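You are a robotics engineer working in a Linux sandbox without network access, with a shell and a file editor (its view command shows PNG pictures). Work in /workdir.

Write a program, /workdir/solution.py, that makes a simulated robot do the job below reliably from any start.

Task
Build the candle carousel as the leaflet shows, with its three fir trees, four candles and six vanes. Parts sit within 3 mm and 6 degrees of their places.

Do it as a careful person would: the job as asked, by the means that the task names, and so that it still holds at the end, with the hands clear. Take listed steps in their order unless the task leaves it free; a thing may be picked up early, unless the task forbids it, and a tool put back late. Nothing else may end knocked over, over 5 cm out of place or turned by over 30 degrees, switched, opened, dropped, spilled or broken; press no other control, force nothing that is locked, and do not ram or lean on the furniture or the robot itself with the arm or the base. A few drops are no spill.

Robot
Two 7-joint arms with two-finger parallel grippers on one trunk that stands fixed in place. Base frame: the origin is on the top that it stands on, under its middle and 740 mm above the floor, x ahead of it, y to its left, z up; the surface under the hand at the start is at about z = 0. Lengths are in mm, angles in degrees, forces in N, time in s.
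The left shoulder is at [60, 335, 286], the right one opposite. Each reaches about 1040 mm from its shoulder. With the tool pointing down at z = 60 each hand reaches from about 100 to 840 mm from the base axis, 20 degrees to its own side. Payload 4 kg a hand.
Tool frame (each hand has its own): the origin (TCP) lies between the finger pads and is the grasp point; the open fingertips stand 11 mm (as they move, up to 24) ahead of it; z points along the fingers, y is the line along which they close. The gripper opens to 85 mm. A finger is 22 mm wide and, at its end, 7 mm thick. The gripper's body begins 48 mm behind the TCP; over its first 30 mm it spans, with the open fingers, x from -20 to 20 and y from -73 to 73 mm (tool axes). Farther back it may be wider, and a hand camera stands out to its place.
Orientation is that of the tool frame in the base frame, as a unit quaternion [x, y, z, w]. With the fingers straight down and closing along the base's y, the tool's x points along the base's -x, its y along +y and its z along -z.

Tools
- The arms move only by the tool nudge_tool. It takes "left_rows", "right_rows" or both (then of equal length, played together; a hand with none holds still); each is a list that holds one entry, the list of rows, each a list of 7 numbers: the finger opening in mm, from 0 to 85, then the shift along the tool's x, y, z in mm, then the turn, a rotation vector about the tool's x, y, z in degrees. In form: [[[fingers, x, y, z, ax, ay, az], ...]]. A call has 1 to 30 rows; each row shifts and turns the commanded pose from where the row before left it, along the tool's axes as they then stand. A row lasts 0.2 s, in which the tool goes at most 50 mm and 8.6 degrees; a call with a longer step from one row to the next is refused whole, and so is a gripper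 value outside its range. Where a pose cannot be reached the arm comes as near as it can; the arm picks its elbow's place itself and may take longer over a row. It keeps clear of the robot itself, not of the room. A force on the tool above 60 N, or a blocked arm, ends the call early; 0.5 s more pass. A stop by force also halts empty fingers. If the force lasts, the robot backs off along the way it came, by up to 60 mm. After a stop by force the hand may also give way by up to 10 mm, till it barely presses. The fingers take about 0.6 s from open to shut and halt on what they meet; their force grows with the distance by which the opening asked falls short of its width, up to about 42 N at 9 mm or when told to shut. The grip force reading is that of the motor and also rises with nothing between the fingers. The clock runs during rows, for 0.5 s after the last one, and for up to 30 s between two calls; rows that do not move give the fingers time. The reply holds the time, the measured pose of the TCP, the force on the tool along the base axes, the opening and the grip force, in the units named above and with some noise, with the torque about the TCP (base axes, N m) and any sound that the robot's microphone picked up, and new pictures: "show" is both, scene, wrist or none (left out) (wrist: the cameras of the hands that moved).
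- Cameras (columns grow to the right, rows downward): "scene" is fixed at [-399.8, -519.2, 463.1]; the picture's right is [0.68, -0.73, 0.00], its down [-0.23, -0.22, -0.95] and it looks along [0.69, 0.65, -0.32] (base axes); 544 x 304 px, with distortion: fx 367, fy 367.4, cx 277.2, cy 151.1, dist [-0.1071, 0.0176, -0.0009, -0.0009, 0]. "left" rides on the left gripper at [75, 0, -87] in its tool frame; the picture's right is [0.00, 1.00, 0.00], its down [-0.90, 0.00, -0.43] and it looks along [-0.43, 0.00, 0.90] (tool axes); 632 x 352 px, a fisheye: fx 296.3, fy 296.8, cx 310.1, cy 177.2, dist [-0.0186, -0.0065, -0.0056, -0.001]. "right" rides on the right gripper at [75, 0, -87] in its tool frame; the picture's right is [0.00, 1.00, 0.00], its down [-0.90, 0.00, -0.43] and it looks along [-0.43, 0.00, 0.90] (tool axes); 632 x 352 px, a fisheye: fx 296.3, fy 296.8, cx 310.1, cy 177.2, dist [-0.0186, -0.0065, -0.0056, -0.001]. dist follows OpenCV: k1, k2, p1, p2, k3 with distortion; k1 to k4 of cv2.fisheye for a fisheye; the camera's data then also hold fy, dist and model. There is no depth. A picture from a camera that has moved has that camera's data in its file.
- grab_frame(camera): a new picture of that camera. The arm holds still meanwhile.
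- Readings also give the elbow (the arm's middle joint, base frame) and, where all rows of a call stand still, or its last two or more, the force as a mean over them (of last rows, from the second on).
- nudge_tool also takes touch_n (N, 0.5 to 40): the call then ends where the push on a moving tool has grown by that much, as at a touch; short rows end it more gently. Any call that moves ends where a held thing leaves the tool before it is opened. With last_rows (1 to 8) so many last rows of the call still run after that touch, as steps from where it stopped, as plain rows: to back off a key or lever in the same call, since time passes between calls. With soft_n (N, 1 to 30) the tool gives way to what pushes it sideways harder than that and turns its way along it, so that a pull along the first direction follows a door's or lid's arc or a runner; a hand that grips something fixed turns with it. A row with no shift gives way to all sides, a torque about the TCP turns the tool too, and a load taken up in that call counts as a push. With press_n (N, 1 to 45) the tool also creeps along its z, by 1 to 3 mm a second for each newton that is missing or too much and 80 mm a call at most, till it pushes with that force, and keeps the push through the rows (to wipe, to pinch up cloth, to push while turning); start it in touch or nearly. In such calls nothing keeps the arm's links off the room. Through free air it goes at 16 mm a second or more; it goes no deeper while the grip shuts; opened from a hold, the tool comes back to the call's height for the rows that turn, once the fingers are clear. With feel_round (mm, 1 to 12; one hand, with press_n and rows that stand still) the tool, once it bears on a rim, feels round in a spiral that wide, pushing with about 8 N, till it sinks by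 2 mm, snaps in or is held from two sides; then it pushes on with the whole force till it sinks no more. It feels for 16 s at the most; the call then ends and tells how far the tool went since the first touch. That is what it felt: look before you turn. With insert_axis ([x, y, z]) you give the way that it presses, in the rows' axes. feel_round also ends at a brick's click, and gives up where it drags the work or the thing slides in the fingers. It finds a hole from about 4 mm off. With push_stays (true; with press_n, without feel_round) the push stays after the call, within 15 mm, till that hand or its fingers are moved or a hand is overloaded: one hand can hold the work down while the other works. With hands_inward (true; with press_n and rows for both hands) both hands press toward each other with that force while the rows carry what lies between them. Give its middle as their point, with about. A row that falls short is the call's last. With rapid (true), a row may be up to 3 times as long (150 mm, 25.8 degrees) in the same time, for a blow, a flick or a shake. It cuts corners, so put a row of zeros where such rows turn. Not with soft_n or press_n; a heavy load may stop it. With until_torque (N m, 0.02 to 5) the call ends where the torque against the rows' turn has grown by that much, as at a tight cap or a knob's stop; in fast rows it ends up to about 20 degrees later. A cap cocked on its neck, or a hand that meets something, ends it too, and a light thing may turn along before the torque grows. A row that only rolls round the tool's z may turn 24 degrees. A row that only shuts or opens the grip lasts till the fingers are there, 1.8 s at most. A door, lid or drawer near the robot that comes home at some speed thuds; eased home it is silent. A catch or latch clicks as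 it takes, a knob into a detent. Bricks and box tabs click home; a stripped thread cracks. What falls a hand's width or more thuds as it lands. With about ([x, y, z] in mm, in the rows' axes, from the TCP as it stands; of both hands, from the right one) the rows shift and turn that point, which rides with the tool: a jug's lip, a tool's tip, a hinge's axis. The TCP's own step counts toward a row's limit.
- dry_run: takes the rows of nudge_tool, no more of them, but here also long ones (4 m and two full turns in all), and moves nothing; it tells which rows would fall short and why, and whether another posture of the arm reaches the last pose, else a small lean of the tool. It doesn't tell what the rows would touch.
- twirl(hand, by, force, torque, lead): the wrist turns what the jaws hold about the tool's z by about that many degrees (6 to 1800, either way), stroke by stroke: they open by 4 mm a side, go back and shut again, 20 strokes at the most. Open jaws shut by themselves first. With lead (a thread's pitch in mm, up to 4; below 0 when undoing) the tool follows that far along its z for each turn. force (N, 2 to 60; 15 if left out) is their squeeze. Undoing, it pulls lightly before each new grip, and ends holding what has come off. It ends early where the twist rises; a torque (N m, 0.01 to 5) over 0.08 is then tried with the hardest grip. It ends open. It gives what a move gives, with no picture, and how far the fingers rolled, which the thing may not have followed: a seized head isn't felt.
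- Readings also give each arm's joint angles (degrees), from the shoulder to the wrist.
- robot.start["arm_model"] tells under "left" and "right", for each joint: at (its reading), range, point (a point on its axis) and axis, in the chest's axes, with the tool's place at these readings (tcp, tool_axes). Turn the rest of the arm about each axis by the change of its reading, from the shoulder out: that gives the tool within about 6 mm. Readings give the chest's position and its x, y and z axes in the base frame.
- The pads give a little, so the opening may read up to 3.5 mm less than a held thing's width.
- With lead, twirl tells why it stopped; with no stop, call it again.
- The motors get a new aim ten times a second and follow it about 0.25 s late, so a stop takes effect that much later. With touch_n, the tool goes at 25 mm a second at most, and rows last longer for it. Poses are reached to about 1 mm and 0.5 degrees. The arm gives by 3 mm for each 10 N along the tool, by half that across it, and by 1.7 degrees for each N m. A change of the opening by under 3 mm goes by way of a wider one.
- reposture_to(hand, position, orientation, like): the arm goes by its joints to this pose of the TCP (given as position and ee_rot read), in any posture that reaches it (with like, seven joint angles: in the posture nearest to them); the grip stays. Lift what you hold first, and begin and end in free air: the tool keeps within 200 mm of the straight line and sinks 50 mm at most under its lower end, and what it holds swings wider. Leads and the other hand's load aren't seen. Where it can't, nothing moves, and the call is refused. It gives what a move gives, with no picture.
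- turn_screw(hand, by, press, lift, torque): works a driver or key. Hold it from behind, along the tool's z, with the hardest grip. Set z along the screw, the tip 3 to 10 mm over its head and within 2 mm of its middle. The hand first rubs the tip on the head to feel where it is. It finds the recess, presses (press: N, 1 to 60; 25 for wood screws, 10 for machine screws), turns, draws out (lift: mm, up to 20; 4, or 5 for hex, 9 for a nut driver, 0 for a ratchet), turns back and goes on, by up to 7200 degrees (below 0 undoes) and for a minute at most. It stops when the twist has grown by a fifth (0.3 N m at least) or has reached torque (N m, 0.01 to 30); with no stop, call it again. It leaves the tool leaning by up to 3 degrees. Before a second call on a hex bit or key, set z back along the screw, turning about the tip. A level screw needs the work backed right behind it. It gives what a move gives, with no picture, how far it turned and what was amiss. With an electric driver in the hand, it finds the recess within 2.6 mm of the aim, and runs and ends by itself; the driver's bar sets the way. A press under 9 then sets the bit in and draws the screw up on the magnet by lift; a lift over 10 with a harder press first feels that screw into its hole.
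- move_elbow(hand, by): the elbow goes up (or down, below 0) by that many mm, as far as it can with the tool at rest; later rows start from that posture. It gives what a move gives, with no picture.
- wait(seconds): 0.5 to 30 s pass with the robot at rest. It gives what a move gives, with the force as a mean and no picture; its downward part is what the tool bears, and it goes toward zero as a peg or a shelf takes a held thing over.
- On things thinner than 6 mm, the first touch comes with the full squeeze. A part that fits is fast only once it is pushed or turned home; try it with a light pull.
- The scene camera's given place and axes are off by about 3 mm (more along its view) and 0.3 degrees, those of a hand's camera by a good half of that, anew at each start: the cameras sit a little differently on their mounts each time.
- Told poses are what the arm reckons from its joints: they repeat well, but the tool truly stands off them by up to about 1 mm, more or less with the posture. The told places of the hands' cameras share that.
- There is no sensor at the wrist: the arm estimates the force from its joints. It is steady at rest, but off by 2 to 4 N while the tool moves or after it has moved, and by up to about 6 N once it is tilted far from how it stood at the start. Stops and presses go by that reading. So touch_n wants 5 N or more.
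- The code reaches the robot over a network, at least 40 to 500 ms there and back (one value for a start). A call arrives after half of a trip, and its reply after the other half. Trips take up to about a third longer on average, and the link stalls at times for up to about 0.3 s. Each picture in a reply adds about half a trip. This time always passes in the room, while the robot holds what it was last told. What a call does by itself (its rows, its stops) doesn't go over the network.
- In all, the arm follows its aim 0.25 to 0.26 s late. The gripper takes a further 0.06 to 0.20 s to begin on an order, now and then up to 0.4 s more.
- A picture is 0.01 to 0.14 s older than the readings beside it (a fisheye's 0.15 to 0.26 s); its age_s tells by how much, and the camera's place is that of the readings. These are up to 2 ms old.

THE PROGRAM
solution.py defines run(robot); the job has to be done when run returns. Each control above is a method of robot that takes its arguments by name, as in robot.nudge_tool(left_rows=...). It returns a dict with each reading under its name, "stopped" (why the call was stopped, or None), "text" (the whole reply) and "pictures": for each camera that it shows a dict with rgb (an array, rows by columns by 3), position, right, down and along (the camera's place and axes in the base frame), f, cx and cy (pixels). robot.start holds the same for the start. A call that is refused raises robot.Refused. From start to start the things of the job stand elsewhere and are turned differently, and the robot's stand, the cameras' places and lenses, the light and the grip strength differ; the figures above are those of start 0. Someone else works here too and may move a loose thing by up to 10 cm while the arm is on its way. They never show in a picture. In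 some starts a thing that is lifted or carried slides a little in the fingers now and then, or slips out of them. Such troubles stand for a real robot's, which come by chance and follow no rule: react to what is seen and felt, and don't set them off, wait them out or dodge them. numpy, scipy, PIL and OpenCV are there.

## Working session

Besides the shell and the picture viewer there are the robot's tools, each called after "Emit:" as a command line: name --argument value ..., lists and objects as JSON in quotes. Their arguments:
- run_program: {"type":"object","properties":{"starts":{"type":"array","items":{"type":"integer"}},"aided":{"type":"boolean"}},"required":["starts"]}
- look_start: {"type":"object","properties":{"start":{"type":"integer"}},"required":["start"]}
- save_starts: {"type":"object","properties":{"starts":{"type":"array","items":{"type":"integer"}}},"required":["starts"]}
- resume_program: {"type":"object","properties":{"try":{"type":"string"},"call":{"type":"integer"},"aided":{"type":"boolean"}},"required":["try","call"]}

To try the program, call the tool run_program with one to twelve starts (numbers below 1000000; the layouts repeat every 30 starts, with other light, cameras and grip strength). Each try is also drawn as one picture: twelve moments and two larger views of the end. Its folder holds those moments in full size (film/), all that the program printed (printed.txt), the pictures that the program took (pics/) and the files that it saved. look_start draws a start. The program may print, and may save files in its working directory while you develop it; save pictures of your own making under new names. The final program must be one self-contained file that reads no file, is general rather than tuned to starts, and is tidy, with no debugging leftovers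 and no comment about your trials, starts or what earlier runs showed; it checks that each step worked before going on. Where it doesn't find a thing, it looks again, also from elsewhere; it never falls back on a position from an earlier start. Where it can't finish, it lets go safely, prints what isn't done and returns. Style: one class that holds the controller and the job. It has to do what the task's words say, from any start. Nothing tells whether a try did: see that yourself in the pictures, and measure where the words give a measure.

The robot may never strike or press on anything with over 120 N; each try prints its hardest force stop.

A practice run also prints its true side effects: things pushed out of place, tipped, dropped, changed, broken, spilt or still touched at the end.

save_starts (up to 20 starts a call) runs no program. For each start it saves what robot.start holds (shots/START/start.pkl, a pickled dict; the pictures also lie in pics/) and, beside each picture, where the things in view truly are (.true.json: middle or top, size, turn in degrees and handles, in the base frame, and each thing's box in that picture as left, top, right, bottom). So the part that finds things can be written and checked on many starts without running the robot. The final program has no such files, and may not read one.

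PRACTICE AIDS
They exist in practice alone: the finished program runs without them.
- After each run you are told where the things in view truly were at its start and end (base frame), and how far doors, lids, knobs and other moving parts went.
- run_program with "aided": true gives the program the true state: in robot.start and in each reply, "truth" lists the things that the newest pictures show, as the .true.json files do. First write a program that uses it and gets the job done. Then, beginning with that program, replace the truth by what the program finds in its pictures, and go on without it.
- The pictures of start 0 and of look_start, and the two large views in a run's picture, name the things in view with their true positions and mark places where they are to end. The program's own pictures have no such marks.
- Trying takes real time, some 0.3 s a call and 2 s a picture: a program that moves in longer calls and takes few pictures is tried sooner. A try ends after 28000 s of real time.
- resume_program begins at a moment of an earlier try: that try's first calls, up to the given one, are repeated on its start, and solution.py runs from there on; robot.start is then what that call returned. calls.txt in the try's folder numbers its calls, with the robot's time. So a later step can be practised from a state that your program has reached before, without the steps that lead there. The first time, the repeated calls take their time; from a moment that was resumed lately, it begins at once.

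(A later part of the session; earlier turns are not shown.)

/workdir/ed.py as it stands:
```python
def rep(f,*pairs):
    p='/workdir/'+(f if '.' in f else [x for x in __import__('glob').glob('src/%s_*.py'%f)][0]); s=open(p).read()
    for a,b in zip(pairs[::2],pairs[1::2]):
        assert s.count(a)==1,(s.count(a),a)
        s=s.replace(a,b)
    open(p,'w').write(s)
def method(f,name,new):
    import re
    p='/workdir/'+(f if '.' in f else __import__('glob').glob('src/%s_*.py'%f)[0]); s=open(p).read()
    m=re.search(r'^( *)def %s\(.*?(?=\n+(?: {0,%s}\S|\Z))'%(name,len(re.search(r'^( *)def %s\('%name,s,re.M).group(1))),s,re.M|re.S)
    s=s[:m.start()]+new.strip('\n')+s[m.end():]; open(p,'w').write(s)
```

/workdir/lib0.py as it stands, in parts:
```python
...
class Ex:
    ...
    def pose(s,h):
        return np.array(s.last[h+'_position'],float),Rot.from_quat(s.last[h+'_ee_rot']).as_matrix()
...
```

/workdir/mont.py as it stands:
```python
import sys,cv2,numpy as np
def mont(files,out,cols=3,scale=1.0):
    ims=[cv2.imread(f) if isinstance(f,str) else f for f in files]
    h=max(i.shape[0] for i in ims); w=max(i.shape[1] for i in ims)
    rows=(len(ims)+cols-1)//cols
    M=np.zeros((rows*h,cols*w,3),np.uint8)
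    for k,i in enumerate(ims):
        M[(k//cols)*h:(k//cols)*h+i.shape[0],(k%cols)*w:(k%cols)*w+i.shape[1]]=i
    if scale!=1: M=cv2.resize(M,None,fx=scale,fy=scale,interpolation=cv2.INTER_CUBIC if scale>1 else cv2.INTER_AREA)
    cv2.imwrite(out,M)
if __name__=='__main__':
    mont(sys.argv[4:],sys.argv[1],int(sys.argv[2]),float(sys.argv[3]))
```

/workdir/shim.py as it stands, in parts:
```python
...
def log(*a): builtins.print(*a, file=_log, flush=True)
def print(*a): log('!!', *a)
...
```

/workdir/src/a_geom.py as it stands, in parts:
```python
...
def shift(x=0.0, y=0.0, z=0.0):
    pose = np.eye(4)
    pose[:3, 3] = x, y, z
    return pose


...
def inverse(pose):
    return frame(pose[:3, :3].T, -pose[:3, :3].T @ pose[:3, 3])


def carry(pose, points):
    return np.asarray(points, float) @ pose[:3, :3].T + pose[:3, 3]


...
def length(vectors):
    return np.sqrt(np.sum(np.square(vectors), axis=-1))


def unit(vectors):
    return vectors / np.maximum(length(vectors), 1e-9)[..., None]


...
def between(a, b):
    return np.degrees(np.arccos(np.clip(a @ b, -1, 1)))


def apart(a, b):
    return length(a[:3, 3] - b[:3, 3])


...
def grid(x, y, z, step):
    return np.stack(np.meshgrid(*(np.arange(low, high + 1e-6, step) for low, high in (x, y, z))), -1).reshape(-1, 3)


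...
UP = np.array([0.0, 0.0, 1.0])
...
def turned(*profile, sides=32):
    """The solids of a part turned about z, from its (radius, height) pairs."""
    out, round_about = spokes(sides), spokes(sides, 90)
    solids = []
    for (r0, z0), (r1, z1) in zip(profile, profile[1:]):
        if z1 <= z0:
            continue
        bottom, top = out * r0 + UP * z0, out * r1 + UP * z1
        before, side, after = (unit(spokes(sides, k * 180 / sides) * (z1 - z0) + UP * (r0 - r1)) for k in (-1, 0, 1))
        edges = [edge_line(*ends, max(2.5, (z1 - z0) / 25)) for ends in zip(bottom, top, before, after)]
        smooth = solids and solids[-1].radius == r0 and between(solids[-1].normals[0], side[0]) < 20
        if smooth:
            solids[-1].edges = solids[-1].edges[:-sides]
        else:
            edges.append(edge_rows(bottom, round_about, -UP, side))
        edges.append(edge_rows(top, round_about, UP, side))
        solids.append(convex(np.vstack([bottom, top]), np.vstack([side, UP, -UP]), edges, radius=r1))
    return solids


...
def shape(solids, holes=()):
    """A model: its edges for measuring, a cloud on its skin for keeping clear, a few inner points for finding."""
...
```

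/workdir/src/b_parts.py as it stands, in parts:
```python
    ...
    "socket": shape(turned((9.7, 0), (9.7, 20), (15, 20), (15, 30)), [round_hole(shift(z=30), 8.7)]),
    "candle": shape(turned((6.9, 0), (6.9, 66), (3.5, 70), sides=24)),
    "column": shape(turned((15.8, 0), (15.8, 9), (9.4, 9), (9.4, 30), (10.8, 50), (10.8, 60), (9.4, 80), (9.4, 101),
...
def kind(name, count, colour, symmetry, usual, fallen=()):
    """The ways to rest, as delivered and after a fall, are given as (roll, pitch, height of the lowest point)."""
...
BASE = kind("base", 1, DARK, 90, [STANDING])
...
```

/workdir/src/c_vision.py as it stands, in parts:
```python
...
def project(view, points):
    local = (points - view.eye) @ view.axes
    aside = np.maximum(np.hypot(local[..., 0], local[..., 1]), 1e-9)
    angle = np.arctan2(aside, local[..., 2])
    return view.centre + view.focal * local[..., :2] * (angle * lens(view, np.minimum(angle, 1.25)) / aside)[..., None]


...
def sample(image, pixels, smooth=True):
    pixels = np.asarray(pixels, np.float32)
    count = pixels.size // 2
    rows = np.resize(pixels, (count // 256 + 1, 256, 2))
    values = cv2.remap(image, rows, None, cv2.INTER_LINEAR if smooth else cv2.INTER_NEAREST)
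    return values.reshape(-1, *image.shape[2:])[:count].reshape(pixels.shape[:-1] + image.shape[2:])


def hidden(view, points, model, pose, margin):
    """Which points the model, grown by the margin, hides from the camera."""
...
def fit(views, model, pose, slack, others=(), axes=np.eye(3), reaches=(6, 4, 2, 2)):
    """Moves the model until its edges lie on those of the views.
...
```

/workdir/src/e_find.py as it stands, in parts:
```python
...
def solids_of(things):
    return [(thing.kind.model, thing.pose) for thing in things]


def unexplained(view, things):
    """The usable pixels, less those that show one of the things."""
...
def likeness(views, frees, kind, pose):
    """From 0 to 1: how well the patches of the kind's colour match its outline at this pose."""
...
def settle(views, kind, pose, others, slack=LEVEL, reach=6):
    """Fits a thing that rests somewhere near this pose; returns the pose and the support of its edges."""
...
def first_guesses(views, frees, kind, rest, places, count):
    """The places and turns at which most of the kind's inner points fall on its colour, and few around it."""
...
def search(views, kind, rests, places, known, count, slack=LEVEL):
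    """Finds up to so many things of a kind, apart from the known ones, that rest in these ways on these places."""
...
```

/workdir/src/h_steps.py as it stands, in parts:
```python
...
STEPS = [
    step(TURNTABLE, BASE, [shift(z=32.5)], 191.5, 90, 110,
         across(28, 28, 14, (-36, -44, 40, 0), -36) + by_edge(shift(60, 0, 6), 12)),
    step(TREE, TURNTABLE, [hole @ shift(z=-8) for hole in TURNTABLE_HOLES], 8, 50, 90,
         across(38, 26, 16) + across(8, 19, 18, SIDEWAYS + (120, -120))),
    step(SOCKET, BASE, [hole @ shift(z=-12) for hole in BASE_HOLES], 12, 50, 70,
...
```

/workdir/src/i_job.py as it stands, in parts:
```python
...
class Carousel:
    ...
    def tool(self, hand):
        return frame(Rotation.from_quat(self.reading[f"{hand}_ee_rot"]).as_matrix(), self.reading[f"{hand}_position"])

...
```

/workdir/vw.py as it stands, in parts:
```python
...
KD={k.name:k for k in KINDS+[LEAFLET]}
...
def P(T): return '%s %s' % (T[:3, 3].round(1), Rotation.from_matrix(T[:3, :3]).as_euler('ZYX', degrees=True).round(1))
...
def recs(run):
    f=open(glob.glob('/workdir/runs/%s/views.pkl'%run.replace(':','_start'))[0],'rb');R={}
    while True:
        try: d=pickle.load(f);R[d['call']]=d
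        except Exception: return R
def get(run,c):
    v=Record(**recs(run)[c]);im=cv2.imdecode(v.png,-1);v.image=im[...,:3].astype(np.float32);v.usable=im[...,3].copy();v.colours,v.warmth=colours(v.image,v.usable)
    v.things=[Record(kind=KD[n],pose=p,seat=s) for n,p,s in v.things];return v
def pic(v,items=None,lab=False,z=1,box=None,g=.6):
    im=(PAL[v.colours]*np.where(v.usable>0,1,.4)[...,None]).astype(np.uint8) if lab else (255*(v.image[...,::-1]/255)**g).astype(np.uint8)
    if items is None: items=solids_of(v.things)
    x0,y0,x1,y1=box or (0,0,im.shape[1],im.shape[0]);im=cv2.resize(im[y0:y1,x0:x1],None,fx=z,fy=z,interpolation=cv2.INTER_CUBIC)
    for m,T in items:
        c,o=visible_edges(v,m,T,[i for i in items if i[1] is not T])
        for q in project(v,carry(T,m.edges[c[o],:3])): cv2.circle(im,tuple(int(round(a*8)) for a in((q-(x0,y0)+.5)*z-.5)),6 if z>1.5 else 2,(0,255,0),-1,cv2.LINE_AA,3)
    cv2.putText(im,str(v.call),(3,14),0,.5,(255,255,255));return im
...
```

```bash
cd /workdir && for s in 0 5 9 16; do echo == $s; grep -E -A5 'LOWERED' runs/009_start$s/log.txt | grep ' locate' | awk '{printf "%s %s | ", $2,$4}'; echo; grep -E ' grip .* merit' runs/009_start$s/log.txt | awk '{printf "%s %s | ", $2,$4}'; echo;  grep -c MEET runs/009_start$s/log.txt; done;  grep -E -A5 'LOWERED vane' runs/009_start*/log.txt | grep ' locate' | cut -c1-170
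```

```text
== 0
turntable 0.89 | tree 0.76 | tree 0.67 | tree 0.66 | socket 0.94 | socket 0.97 | socket 0.91 | socket 0.98 | candle 0.80 | candle 0.79 | candle 0.85 | candle 0.82 | column 0.91 | hub 0.96 | vane 0.92 | vane 0.84 | vane 0.88 | vane 0.94 | vane 0.86 | vane 0.89 | 
turntable 0.86 | turntable 0.87 | turntable 0.86 | turntable 0.86 | tree 0.77 | tree 0.70 | tree 0.66 | tree 0.63 | tree 0.69 | tree 0.61 | socket 0.98 | socket 0.95 | socket 0.93 | socket 0.97 | socket 0.92 | socket 0.95 | socket 0.95 | socket 0.92 | candle 0.89 | candle 0.78 | candle 0.87 | candle 0.78 | candle 0.91 | candle 0.86 | candle 0.95 | candle 0.60 | column 0.83 | column 0.83 | hub 0.89 | hub 0.95 | vane 0.87 | vane 0.85 | vane 0.92 | vane 0.90 | vane 0.88 | vane 0.87 | vane 0.87 | vane 0.72 | vane 0.86 | vane 0.84 | vane 0.81 | vane 0.86 | vane 0.53 | vane 0.61 | vane 0.85 | vane 0.86 | vane 0.88 | vane 0.92 | vane 0.89 | vane 0.75 | vane 0.89 | vane 0.85 | vane 0.97 | vane 0.95 | vane 0.93 | vane 0.87 | vane 0.83 | vane 0.89 | vane 0.92 | vane 0.92 | vane 0.89 | vane 0.89 | vane 0.90 | vane 0.86 | vane 0.57 | vane 0.61 | vane 0.87 | vane 0.87 | vane 0.95 | vane 0.89 | 
14
== 5
turntable 0.84 | tree 0.66 | tree 0.64 | tree 0.70 | socket 0.94 | socket 0.94 | socket 0.94 | socket 0.88 | candle 0.76 | candle 0.84 | candle 0.86 | candle 0.80 | column 0.84 | hub 0.84 | vane 0.86 | vane 0.85 | vane 0.89 | vane 0.91 | vane 0.88 | vane 0.87 | 
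turntable 0.82 | turntable 0.79 | tree 0.59 | tree 0.72 | tree 0.67 | tree 0.68 | tree 0.61 | tree 0.74 | socket 0.93 | socket 1.00 | socket 0.94 | socket 0.95 | socket 0.92 | socket 0.93 | socket 0.87 | socket 0.90 | candle 0.82 | candle 0.86 | candle 0.85 | candle 0.81 | candle 0.83 | candle 0.87 | candle 0.87 | candle 0.58 | column 0.78 | column 0.83 | hub 0.91 | hub 0.92 | vane 1.00 | vane 0.94 | vane 0.93 | vane 0.96 | vane 0.81 | vane 0.89 | vane 0.81 | vane 0.74 | vane 0.84 | vane 0.77 | vane 0.78 | vane 0.79 | vane 0.74 | vane 0.87 | vane 0.74 | vane 0.73 | vane 0.89 | vane 0.81 | vane 0.87 | vane 0.84 | vane 0.78 | vane 0.73 | vane 0.82 | vane 0.75 | vane 0.89 | vane 0.89 | vane 0.87 | vane 0.95 | vane 0.91 | vane 0.96 | vane 0.84 | vane 0.86 | 
10
== 9
turntable 0.90 | tree 0.66 | tree 0.63 | tree 0.72 | socket 0.97 | socket 0.95 | socket 0.94 | socket 0.92 | candle 0.85 | candle 0.79 | candle 0.72 | candle 0.76 | column 0.73 | hub 0.92 | vane 0.88 | vane 0.88 | vane 0.84 | vane 0.89 | vane 0.88 | vane 0.91 | 
turntable 0.81 | turntable 0.85 | tree 0.58 | tree 0.59 | tree 0.57 | tree 0.63 | tree 0.67 | tree 0.66 | socket 0.92 | socket 0.92 | socket 0.85 | socket 0.95 | socket 0.93 | socket 0.93 | socket 0.98 | socket 0.90 | candle 0.82 | candle 0.84 | candle 0.74 | candle 0.68 | candle 0.70 | candle 0.73 | candle 0.85 | candle 0.76 | column 0.77 | column 0.74 | hub 0.84 | hub 0.88 | vane 0.96 | vane 0.92 | vane 0.95 | vane 0.95 | vane 0.90 | vane 0.92 | vane 0.70 | vane 0.74 | vane 0.94 | vane 0.91 | vane 0.79 | vane 0.72 | vane 0.82 | vane 0.73 | vane 0.84 | vane 0.82 | vane 0.82 | vane 0.79 | vane 0.95 | vane 0.91 | vane 0.89 | vane 0.87 | vane 0.92 | vane 0.84 | vane 0.85 | vane 0.85 | 
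7
== 16
turntable 0.87 | tree 0.62 | tree 0.62 | tree 0.68 | socket 0.95 | socket 0.84 | socket 0.91 | socket 0.80 | candle 0.73 | candle 0.75 | candle 0.87 | candle 0.81 | column 0.86 | hub 0.92 | vane 0.92 | vane 0.82 | vane 0.90 | vane 0.91 | vane 0.87 | vane 0.90 | 
turntable 0.83 | turntable 0.87 | tree 0.67 | tree 0.72 | tree 0.72 | tree 0.62 | tree 0.69 | tree 0.79 | socket 0.88 | socket 0.93 | socket 0.99 | socket 0.94 | socket 0.92 | socket 0.77 | socket 0.70 | socket 0.64 | candle 0.90 | candle 0.84 | candle 0.87 | candle 0.63 | candle 0.68 | candle 0.67 | candle 0.90 | candle 0.79 | column 0.80 | column 0.70 | hub 0.83 | hub 0.90 | vane 0.64 | vane 0.74 | vane 0.91 | vane 0.88 | vane 0.79 | vane 0.82 | vane 0.78 | vane 0.82 | vane 0.87 | vane 0.88 | vane 0.75 | vane 0.78 | vane 0.73 | vane 0.59 | vane 0.83 | vane 0.84 | vane 0.72 | vane 0.88 | vane 0.89 | vane 0.90 | vane 0.80 | vane 0.79 | vane 0.91 | vane 0.89 | vane 0.76 | vane 0.80 | vane 0.96 | vane 0.91 | vane 0.94 | vane 0.84 | vane 0.85 | vane 0.78 | 
10
runs/009_start0/log.txt- locate vane merit 0.92 [378.4 153.5 182.1] [-92.2  -0.    0. ] d [-0.3  1.4 -1.2] [0.  0.  0.3]
runs/009_start0/log.txt- locate vane merit 0.84 [357.1 195.5 182. ] [146.3   0.   -0. ] d [ 0.9 -0.  -1.4] [ 0.   0.  -1.6]
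runs/009_start0/log.txt- locate vane merit 0.88 [404.3 192.4 181.9] [26.2 -0.  -0. ] d [-0.  -0.5 -1.6] [ 0.   0.  -0.4]
runs/009_start0/log.txt- locate vane merit 0.94 [355.7 167.6 182.4] [-153.    0.    0.] d [ 1.4 -0.1 -0.8] [0.  0.  0.8]
runs/009_start0/log.txt- locate vane merit 0.86 [381.4 207.8 181.3] [86.7  0.  -0. ] d [ 0.7 -0.2 -2.1] [ 0.   0.  -0.7]
runs/009_start0/log.txt- locate vane merit 0.89 [402.5 165.6 181.7] [-33.2  -0.   -0. ] d [-0.7  0.8 -1.7] [0.  0.  0.1]
runs/009_start16/log.txt- locate vane merit 0.92 [245.7 224.7 180.7] [-97.1   0.   -0. ] d [-1.1  1.1 -2. ] [ 0.   0.  -0.6]
runs/009_start16/log.txt- locate vane merit 0.82 [228.  269.1 181.3] [141.5  -0.   -0. ] d [ 0.3 -0.1 -1.7] [ 0.   0.  -1.2]
runs/009_start16/log.txt- locate vane merit 0.90 [274.6 261.6 181.2] [20.9  0.   0. ] d [-1.  -0.2 -1.7] [ 0.   0.  -0.6]
runs/009_start16/log.txt- locate vane merit 0.91 [252.9 278.  182.1] [81.3 -0.   0. ] d [-0.5 -1.4 -0.7] [ 0.   0.  -0.2]
runs/009_start16/log.txt- locate vane merit 0.87 [224.  240.7 181.3] [-157.   -0.   -0.] d [ 0.6 -0.3 -1.4] [0.  0.  0.3]
runs/009_start16/log.txt- locate vane merit 0.90 [271.  234.9 180.6] [-37.1   0.    0. ] d [-0.6  0.6 -2. ] [ 0.   0.  -0.2]
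runs/009_start5/log.txt- locate vane merit 0.86 [369.5 341.7 181.6] [-154.6    0.     0. ] d [ 1.4  0.8 -1.4] [ 0.   0.  -0.6]
runs/009_start5/log.txt- locate vane merit 0.85 [416.  337.2 181.4] [-34.6  -0.   -0. ] d [-1.   0.4 -1.3] [0. 0. 0.]
runs/009_start5/log.txt- locate vane merit 0.89 [396.6 380.5 181.3] [85.  0. -0.] d [ 0.  -0.5 -2. ] [ 0.   0.  -0.2]
runs/009_start5/log.txt- locate vane merit 0.91 [391.2 326.1 181.3] [-94.9  -0.    0. ] d [-0.3  0.9 -1.7] [ 0.  0. -0.]
runs/009_start5/log.txt- locate vane merit 0.88 [371.9 369.  181.6] [144.7   0.    0. ] d [ 1.  -0.3 -1.3] [ 0.   0.  -0.7]
runs/009_start5/log.txt- locate vane merit 0.87 [419.  363.7 181.7] [24.4  0.  -0. ] d [-0.7 -0.5 -1.6] [0.  0.  0.1]
runs/009_start9/log.txt- locate vane merit 0.88 [254.3  93.8 182. ] [-154.5   -0.    -0. ] d [ 0.7  0.3 -2. ] [ 0.   0.  -0.9]
runs/009_start9/log.txt- locate vane merit 0.88 [281.  131.4 181.1] [84.5 -0.   0. ] d [ 0.4 -0.9 -1.3] [ 0.   0.  -0.9]
runs/009_start9/log.txt- locate vane merit 0.84 [275.3  77.3 180.7] [-95.5   0.   -0. ] d [ 0.1  0.7 -1.5] [ 0.  0. -0.]
runs/009_start9/log.txt- locate vane merit 0.89 [302.7 114.9 180.6] [23.6  0.   0. ] d [-1.  -0.9 -1.9] [ 0.   0.  -0.8]
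runs/009_start9/log.txt- locate vane merit 0.88 [256.  120.4 181.1] [143.5  -0.    0. ] d [ 0.8 -0.7 -1.4] [ 0.   0.  -0.3]
runs/009_start9/log.txt- locate vane merit 0.91 [299.5  89.2 181.6] [-36.4   0.   -0. ] d [-0.6  1.  -2.3] [ 0.  0. -0.]
```

```bash
cd /workdir && cat > t19.py <<'E'
from vw import *
import collections
def presence(views,kind,pose,others):
    points=carry(pose,kind.model.inner);hits=seen=0
    for view in views:
        px=project(view,points);shown=sample(view.usable,px,False)>0
        for o,p in others: shown&=~hidden(view,points,o,p,0)
        hits+=(sample(view.colours,px,False)==kind.colour)[shown].sum();seen+=shown.sum()
    return (hits+.5)/(seen+1),seen
A=collections.defaultdict(list);B=collections.defaultdict(list)
for run in ('009:0','009:5','009:9','009:16'):
    R=recs(run);n=0
    for c in sorted(R):
        k=sum(s for _,_,s in R[c]['things'])
        if k>n:
            n=k;v=get(run,c)
            for st in STEPS:
                for par in [t for t in v.things if t.kind is st.parent and (t.seat or t.kind is BASE)]:
                    for s in st.seats:
                        T=par.pose@s; occ=[t for t in v.things if t.kind is st.kind and apart(t.pose,T)<6]
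                        oth=solids_of([t for t in v.things if not any(t is o for o in occ)])
                        if length(carry(T,st.kind.model.middle)-v.tool[:3,3])>200 or presence([v],st.kind,T,oth)[1]<6: continue
                        p,sup=settle([v],st.kind,T,oth,(2,2,1,0,0,5),8); pr=presence([v],st.kind,p,oth)[0]
                        (A if occ else B)[st.kind.name].append((sup,pr,sup*pr))
for k in A:
    print(k,len(A[k]),len(B[k]));print(' in ',*np.percentile(A[k],[0,5,50],axis=0).T)
    if B[k]: print(' out',*np.percentile(B[k],[50,95,100],axis=0).T)
E
time python3 t19.py; python3 - <<'E'
from vw import *
v=get('009:5',192); n,g=v.held['left']; m=KD[n].model; T=v.tool@inverse(g)
a,sa=fit([v],m,T,(3,.7,3,1,5,1),axes=v.tool[:3,:3],reaches=(14,10,6,4,2,2)); b,sb=fit([v],m,T,(.7,.5,.7,.5,1,1),axes=v.tool[:3,:3],reaches=(3,2,2)); print(sa,sb)
box=(230,130,390,290)
mont([pic(v,[],False,3,box),pic(v,[(m,a)],False,3,box),pic(v,[(m,b)],False,3,box)],'v/a.png',3)
E
```

```text
turntable 49 0
 in  [0.67 0.69 0.82] [0.42 0.67 0.88] [0.3  0.52 0.72]
tree 85 13
 in  [0.27 0.46 0.67] [0.53 0.86 0.97] [0.23 0.4  0.65]
 out [0.18 0.24 0.26] [0.02 0.03 0.04] [0.   0.01 0.01]
socket 65 56
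 in  [0.64 0.74 0.91] [0.14 0.28 0.6 ] [0.13 0.22 0.52]
 out [0.22 0.37 0.38] [0.02 0.04 0.07] [0.   0.01 0.03]
candle 43 33
 in  [0.19 0.53 0.79] [0.05 0.63 0.96] [0.01 0.32 0.74]
 out [0.28 0.45 0.53] [0.05 0.16 0.25] [0.01 0.05 0.13]
column 4 25
 in  [0.7  0.72 0.85] [0.95 0.95 0.98] [0.69 0.7  0.82]
 out [0.23 0.41 0.42] [0.03 0.07 0.07] [0.01 0.02 0.03]
hub 28 5
 in  [0.74 0.79 0.9 ] [0.65 0.68 0.94] [0.54 0.57 0.83]
 out [0.16 0.24 0.25] [0.1  0.14 0.14] [0.02 0.03 0.03]
vane 84 82
 in  [0.59 0.76 0.88] [0.63 0.8  0.94] [0.45 0.66 0.82]
 out [0.15 0.36 0.42] [0.02 0.32 0.46] [0.   0.09 0.17]
0.8103448275862069 0.7213114754098361
real	0m17.580s
user	0m22.720s
sys	0m0.304s
```

View /workdir/v/a.png

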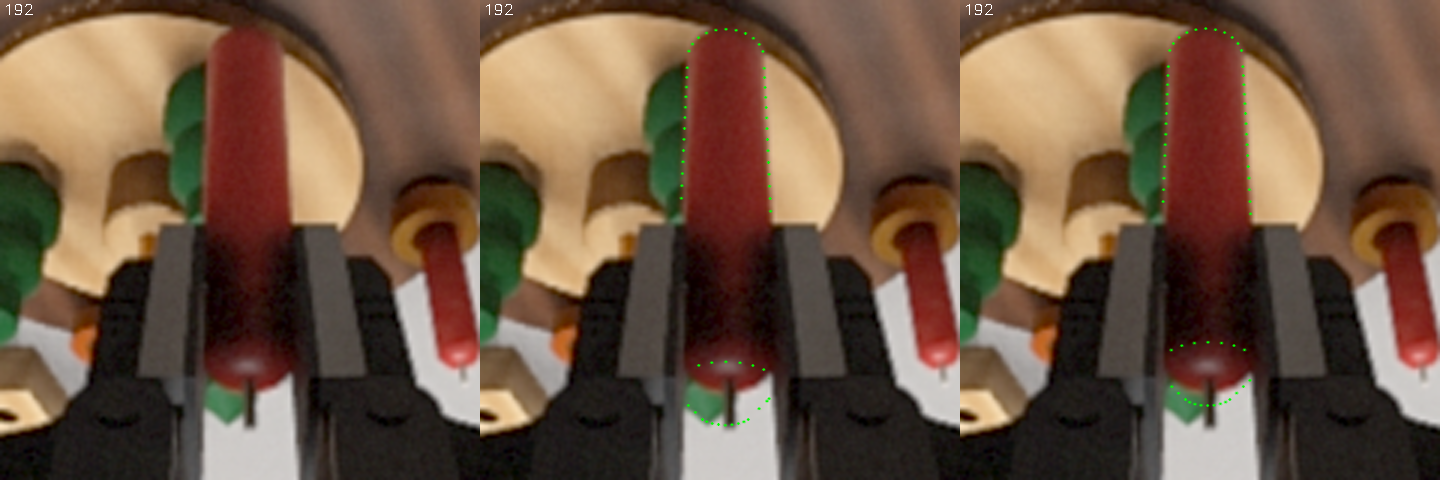

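```bash
cd /workdir && cat > t20.py <<'E'
from vw import *
# side-on rectified pictures of seated/standing things
name=sys.argv[1];L=[]
for run in ('009:0','009:5','009:9','009:16'):
    R=recs(run)
    for c in sorted(R):
        d=R[c]
        for i,(n,p,s) in enumerate(d['things']):
            if n!=name or any(h and h[0]==n for h in d['held'].values()) and not s: continue
            m=carry(p,KD[n].model.middle);r=d['eye']-m
            off=between(-unit(r),d['axes'][:,2]);el=90-between(unit(r),UP)
            px=project(Record(**d),m)
            if off<50 and 25<px[1]<240: L.append((length(r)/np.cos(np.radians(el))**3,run,c,i,el,length(r)))
L.sort();ims=[]
for _,run,c,i,el,dist in L[:8]:
    v=get(run,c);t=v.things[i];oth=solids_of([o for o in v.things if o is not t]);p,s=settle([v],t.kind,t.pose,oth,(2,2,.3,0,0,0),6)
    q=project(v,carry(p,t.kind.model.middle+(0,0,4)));h=int(50*296/dist);x,y=q.astype(int)
    v2=Record(**vars(v));v2.image=cv2.copyMakeBorder(v.image,200,200,200,200,0);v2.usable=cv2.copyMakeBorder(v.usable,200,200,200,200,0);v2.centre=v.centre+200
    ims.append(cv2.resize(pic(v2,[(t.kind.model,p)],False,200/h,(x+200-h,y+200-h,x+200+h,y+200+h)),(400,400)));print(run,c,round(el),round(dist),P(p),s)
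mont(ims,'v/a.png',4)
E
python3 t20.py candle; cp v/a.png v/b.png; python3 t20.py tree
```

```text
009:16 155 19 195 [294.7 -20.7   7.8] [0. 0. 0.] 0.7647058823529411
009:16 150 19 196 [294.8 -20.7   7.8] [0. 0. 0.] 0.7941176470588235
009:16 155 18 207 [302.6 -70.4   7.8] [ 0.  0. -0.] 0.8382352941176471
009:16 150 18 208 [302.4 -70.6   7.9] [ 0.  0. -0.] 0.8382352941176471
009:16 155 16 230 [ 310.2 -119.7    7.8] [ 0.  0. -0.] 0.8484848484848485
009:16 150 16 231 [ 310.  -120.1    7.9] [ 0.  0. -0.] 0.8484848484848485
009:9 442 21 211 [339.4  35.4  24.3] [-5.1  0.  -0. ] 0.8
009:9 357 22 211 [339.1  35.5  24.3] [-5.1  0.   0. ] 0.8307692307692308
009:16 164 4 162 [231.3 287.7  35.9] [-32.9   0.    0. ] 0.7222222222222222
009:16 158 15 167 [230.6 289.4  35.9] [-33.4   0.    0. ] 0.6818181818181818
009:16 164 3 220 [294.4 247.9  35.9] [117.1  -0.   -0. ] 0.6783216783216783
009:16 164 3 234 [227.1 214.7  35.1] [-32.9   0.    0. ] 0.4375
009:16 158 11 225 [294.4 247.3  35.6] [116.6  -0.    0. ] 0.7777777777777778
009:16 158 11 238 [226.8 215.1  36. ] [-33.4   0.    0. ] 0.6590909090909091
009:0 360 6 276 [379.2 135.2  38.1] [175.8   0.    0. ] 0.40540540540540543
009:16 115 32 191 [227.  217.4  35.7] [-33.   0.   0.] 0.7558139534883721
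```

View /workdir/v/b.png

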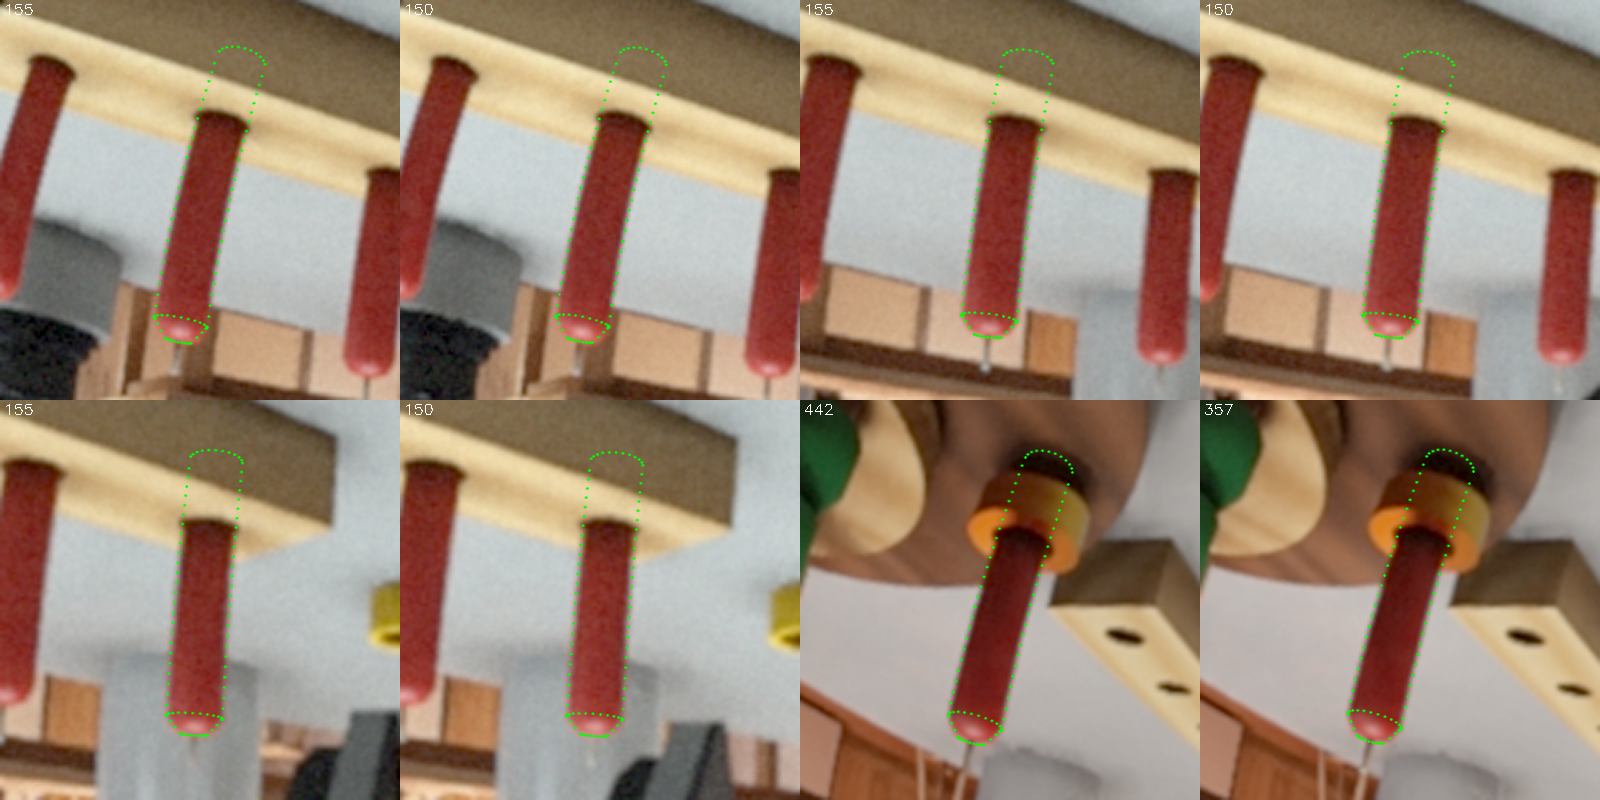

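View /workdir/v/a.png

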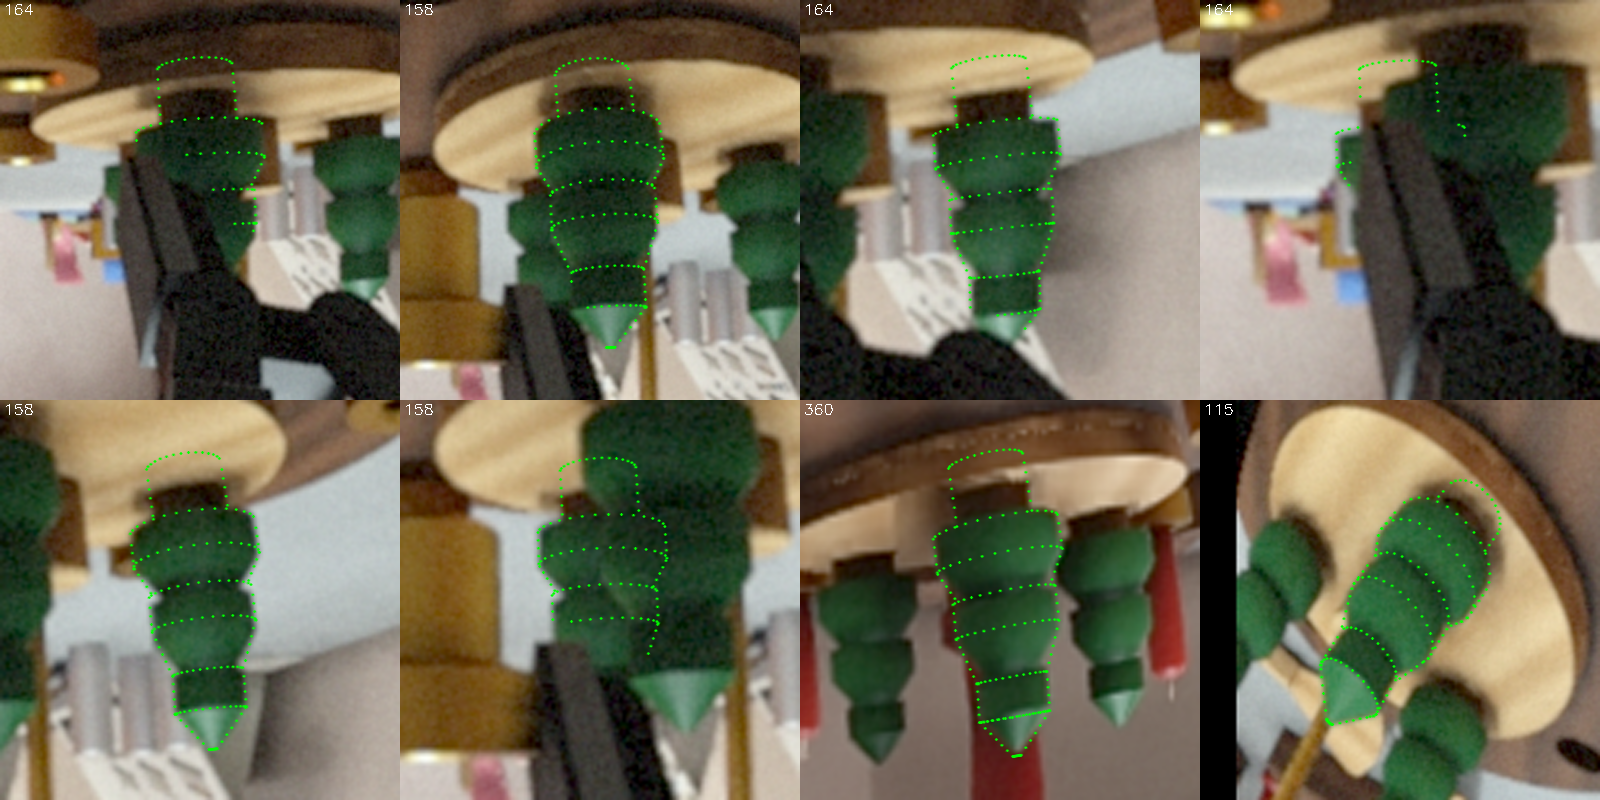

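```bash
cd /workdir && python3 - <<'E'
from ed import *
rep('a','''        smooth = solids and solids[-1].radius == r0 and between(solids[-1].normals[0], side[0]) < 20
        if smooth:
            solids[-1].edges = solids[-1].edges[:-sides]
''','''        smooth = solids and solids[-1].radius == r0 and between(solids[-1].normals[0], side[0]) < 35
        if smooth:
            solids[-1].edges[-sides:, 6:9] = side
''')
E
cat > t21.py <<'E'
from vw import *
V=[]
for run in ('009:0','009:5','009:9','009:16'):
    R=recs(run)
    for c in sorted(R):
        h=R[c]['held'][R[c]['hand']]
        if h and h[0]=='candle': v=get(run,c);V.append((v,v.tool@inverse(h[1])))
for hd,top in product((3,4,5,6,7),(69,70,71)):
    prof=[(6.9,0)]+[(max(6.9*np.cos(np.radians(a)),.8),top-hd+hd*np.sin(np.radians(a))) for a in (0,25,50,83)]
    m=shape(turned(*prof,sides=24));S=[];D=[]
    for v,T in V:
        a,sa=fit([v],m,T,(3,.7,3,1,5,1),axes=v.tool[:3,:3],reaches=(14,10,6,4,2,2));S.append(sa);D.append((inverse(T)@a)[2,3])
    print(hd,top,np.round([np.mean(S),np.min(S)],3),np.round([np.median(D),np.std(D)],2),np.round(prof,1).tolist() if top==70 else '')
E
python3 t21.py
```

```text
3 69 [0.86 0.57] [0.44 1.  ] 
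3 70 [0.86 0.57] [-0.05  1.23] [[6.9, 0.0], [6.9, 67.0], [6.3, 68.3], [4.4, 69.3], [0.8, 70.0]]
3 71 [0.85 0.56] [-0.36  1.27] 
4 69 [0.85 0.54] [0.6  1.15] 
4 70 [0.86 0.54] [0.14 1.11] [[6.9, 0.0], [6.9, 66.0], [6.3, 67.7], [4.4, 69.1], [0.8, 70.0]]
4 71 [0.85 0.57] [-0.19  1.15] 
5 69 [0.86 0.6 ] [0.87 1.01] 
5 70 [0.86 0.58] [0.5  0.94] [[6.9, 0.0], [6.9, 65.0], [6.3, 67.1], [4.4, 68.8], [0.8, 70.0]]
5 71 [0.87 0.61] [0.01 0.99] 
6 69 [0.85 0.53] [1.07 1.07] 
6 70 [0.85 0.52] [0.52 1.03] [[6.9, 0.0], [6.9, 64.0], [6.3, 66.5], [4.4, 68.6], [0.8, 70.0]]
6 71 [0.85 0.53] [0.3  1.08] 
7 69 [0.86 0.58] [1.18 1.04] 
7 70 [0.85 0.51] [0.97 1.1 ] [[6.9, 0.0], [6.9, 63.0], [6.3, 66.0], [4.4, 68.4], [0.8, 69.9]]
7 71 [0.84 0.47] [0.51 1.11] 
```

```bash
cd /workdir && cat > st.py <<'E'
import re,sys,glob,numpy as np
def A(s): return np.array(s.split(),float)
for d in sorted(sum([glob.glob('runs/%s*/log.txt'%a.replace(':','_start')) for a in sys.argv[1:] if a[0]!='-'],[])):
    print('==',d.split('/')[1]);c=0;last='';n=0;hops=[];ref=0;meet=0;sd=0
    for l in open(d):
        m=re.match(r'  c(\d+)',l)
        if m: c=m.group(1)
        if re.search('passed its|blocked',l): print(l.rstrip()[:170])
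        m=re.match(r' (grip|locate) (.*) merit (\S+) .* d \[(.*?)\] \[(.*?)\]',l)
        if m and (np.linalg.norm(A(m[4]))>(3.5 if m[1]=='grip' else 6) or np.linalg.norm(A(m[5]))>5 or float(m[3])<.45): print(' ',c,m[1],m[2],m[3],A(m[4]),A(m[5]))
        m=re.match(r' LOWERED (\S+) height (\S+) calls (\d+)',l)
        if m:
            n+=1
            if abs(float(m[2].replace('None','0')))>2.5 or int(m[3])>7: hops.append('%s@%s:%s/%s'%(m[1],c,m[2],m[3]))
        m=re.match(r' found (\D+) (\S+)',l)
        if m and float(m[2])<.35 and m[1]!='leaflet': print(l.rstrip())
        if l.startswith('!! refused it found'): ref+=1
        elif l.startswith('!!') or l.startswith('SEEK') or l.startswith('LAY') or l.startswith('DROP'): print(' ',c,l.rstrip()[:170])
        meet+=l.startswith('MEET');sd+=l.startswith('SETD')
        if l.startswith('END'): print(' ',l.strip(),'| in',n,'meet',meet,'setd',sd,'ref',ref,*hops)
E
python3 st.py 009
```

```text
== 009_start0
 found base 0.15 [379.4 197.5  -2.7] [ 2.2 -0.  -0. ]
  24 grip turntable 0.86 [-0.7  0.1 -0.5] [2.9 0.  4.7]
  26 locate base 0.30 [  2.6 -11.3   0.2] [ 0.  -0.  -1.7]
  29 locate base 0.67 [-2.7 -6.2 -0.1] [-0.   0.  -0.7]
  137 !! the right hand did not get hold of the socket
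  159 locate socket 0.70 [49.1 66.3 -0.1] [ 0. -0.  0.]
  279 grip hub 0.89 [-0.   0.  -0.1] [-0.1  0.  -6.9]
  281 locate base 0.40 [-0.6 -2.   0.3] [ 0.  -0.  -6.3]
  410 grip vane 0.61 [-0.6 -0.3  4.5] [-2.3 -2.8  0.8]
  END 1268 s sim, 1326 s real, 601 calls | in 20 meet 14 setd 0 ref 7 turntable@33:2.8/4
== 009_start16
  246 !! the column left the left hand
  253 !! the column left the left hand
  254 !! the left hand did not get to its goal: stopped (left hand): the held thing left the tool; the commanded pose is now the measured one
  360 grip vane 0.78 [ 1.2  0.2 -1.9] [-0.5  8.3 -0.4]
  END 1120 s sim, 1091 s real, 547 calls | in 20 meet 10 setd 0 ref 2 tree@86:3.4/2 vane@347:-1.2/24
== 009_start5
  192 grip candle 0.81 [ 2.8 -0.4 -5.3] [-0.1  2.   0.1]
  272 grip hub 0.92 [ 0.2  0.  -0.1] [-0.   0.   6.3]
  272 locate base 0.48 [ 0.3 -1.2  0.2] [0.  0.  5.8]
  END 1133 s sim, 1075 s real, 512 calls | in 20 meet 10 setd 0 ref 2 candle@204:5.1/12
== 009_start9
  27 locate base 0.34 [1.3 0.2 0.1] [ 0.  -0.  -0.7]
  270 locate base 0.62 [ 0.5 -0.2 -0.6] [-0.   0.  -5.7]
  415 !! the left hand met something on its way to the vane
  465 !! the left hand met something on its way to the vane
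  470 !! the left hand met something on its way to the vane
  END 1103 s sim, 1010 s real, 502 calls | in 20 meet 7 setd 0 ref 1 turntable@31:-2.6/4
```

```bash
cd /workdir && python3 - <<'E'
from ed import *
rep('b','turned((6.9, 0), (6.9, 66), (3.5, 70), sides=24)','turned((6.9, 0), (6.9, 65), (6.3, 67.1), (4.4, 68.8), (0.8, 70), sides=24)')
from vw import *
R=recs('009:0');cs=[c for c in sorted(R) if not R[c]['things']];print(cs)
V=[get('009:0',c) for c in cs]
places=grid((-40,740),(743-1085,730),(0,0),3);fr=[unexplained(v,[]) for v in V]
for g in first_guesses(V,fr,BASE,BASE.usual[0],places,16):
    p,s=settle(V,BASE,g,[]);print(P(g),likeness(V,fr,BASE,g),P(p),s,likeness(V,fr,BASE,p))
p,s=settle(V,BASE,shift(380,181),[]);print(P(p),s,likeness(V,fr,BASE,p))
I=sorted(range(len(V)),key=lambda i:abs(V[i].eye[1]-181))[:2]
mont([pic(V[i],[],l) for l in (0,1) for i in I],'v/a.png',2)
E
grep ' found' runs/009_start0/log.txt | cut -c1-60
```

```text
[5, 7, 9, 12, 14, 16]
[383. 195.  -3.] [0. 0. 0.] 0.49809186168955677 [379.5 196.9  -2.5] [ 2.8 -0.   0. ] 0.32146389713155293 0.45458980928634585
[314. 117.  -3.] [0. 0. 0.] 0.2157838044411033 [309.6 122.6  -2.7] [-9.8  0.   0. ] 0.19262295081967212 0.21403443837990846
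[ 740. -258.   -3.] [0. 0. 0.] 0.07456972163058158 [ 742.4 -257.    -3. ] [-41.8   0.   -0. ] 0.10634328358208955 0.07616681506792622
[740. 726.  -3.] [0. 0. 0.] 0.07561529090416147 [739.  726.6  -2.9] [-44.3  -0.   -0. ] 0.2986111111111111 0.07511107905980016
[740. 546.  -3.] [0. 0. 0.] 0.10663998115652303 [744.5 541.2  -3. ] [42.8 -0.   0. ] 0.1641991924629879 0.11426603447890388
[275. 219.  -3.] [0. 0. 0.] 0.1960905425538266 [275.6 221.6  -2.5] [-5.3 -0.  -0. ] 0.18326693227091634 0.19635114698301964
[341. 435.  -3.] [0. 0. 0.] 0.30547920739414797 [346.4 437.7  -3.4] [26.5  0.  -0. ] 0.1731984829329962 0.2926394531505987
[379.7 180.1  -0.1] [-0.4 -0.  -0. ] 0.9537401574803149 0.9275861593132495
 found leaflet 0.66 [548.8 145.3   0. ] [-0.2  0.   0. ]
 found base 0.15 [379.4 197.5  -2.7] [ 2.2 -0.  -0. ]
 found vane rack 0.87 [339.6 435.    1. ] [-0. -0. -0.]
 found candle rack 0.70 [171.1 -35.5  -0.4] [-55.7   0.    0
 found turntable 0.84 [457. -92.   0.] [32.8  0.   0. ]
 found hub 0.83 [493.7 371.1   1.4] [21.9 -0.   0. ]
 found column 0.81 [465.4 515.1   0.1] [ 0. -0.  0.]
 found candle 0.57 [213.4 -97.5   7.7] [ 0. -0. -0.]
 found candle 0.55 [129.4  26.7   7.2] [ 0.  0. -0.]
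 found candle 0.48 [185.7 -56.4   7.2] [-0.  0. -0.]
 found candle 0.61 [157.1 -14.6   7.4] [ 0.  0. -0.]
 found tree 0.58 [ 342.9 -103.3   -0.3] [-0. -0.  0.]
 found tree 0.55 [ 569.3 -281.6   -0.9] [-0. -0. -0.]
 found tree 0.51 [ 413.7 -300.5   -0.8] [-0.  0.  0.]
 found socket 0.76 [ 281.3 -174.5   -0.3] [-0.  0. -0.]
 found socket 0.76 [295.8   5.   -0.7] [0. 0. 0.]
 found socket 0.60 [ 369.  -194.7   -0.3] [ 0.  0. -0.]
 found socket 0.55 [ 619.9 -165.1   -1. ] [ 0. -0.  0.]
 found vane 0.86 [573.7 466.4   4.5] [ 56.3  -5.1 -82. ]
 found vane 0.86 [211.2 561.9   4.2] [-143.3   -5.1  -82. ]
 found vane 0.84 [182.9 402.    4.2] [-93.8  -5.1 -82. ]
 found vane 0.83 [314.2 620.6   4.3] [-108.3   -5.1  -82. ]
 found vane 0.73 [264.6 362.3   4.5] [-33.2  -5.1 -82. ]
 found vane 0.73 [204.2 219.    3. ] [-178.1   -5.1  -82. ]
!! refused it found no way there; nothing moved [ 14.   17.6
!! refused it found no way there; nothing moved [75.  64.3 -
!! refused it found no way there; nothing moved [75.  64.3 -
!! refused it found no way there; nothing moved [  6.2  46.3
!! refused it found no way there; nothing moved [ 22.   39.9
!! refused it found no way there; nothing moved [ -57.4   19
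!! refused it found no way there; nothing moved [ 28.6  47.7
```

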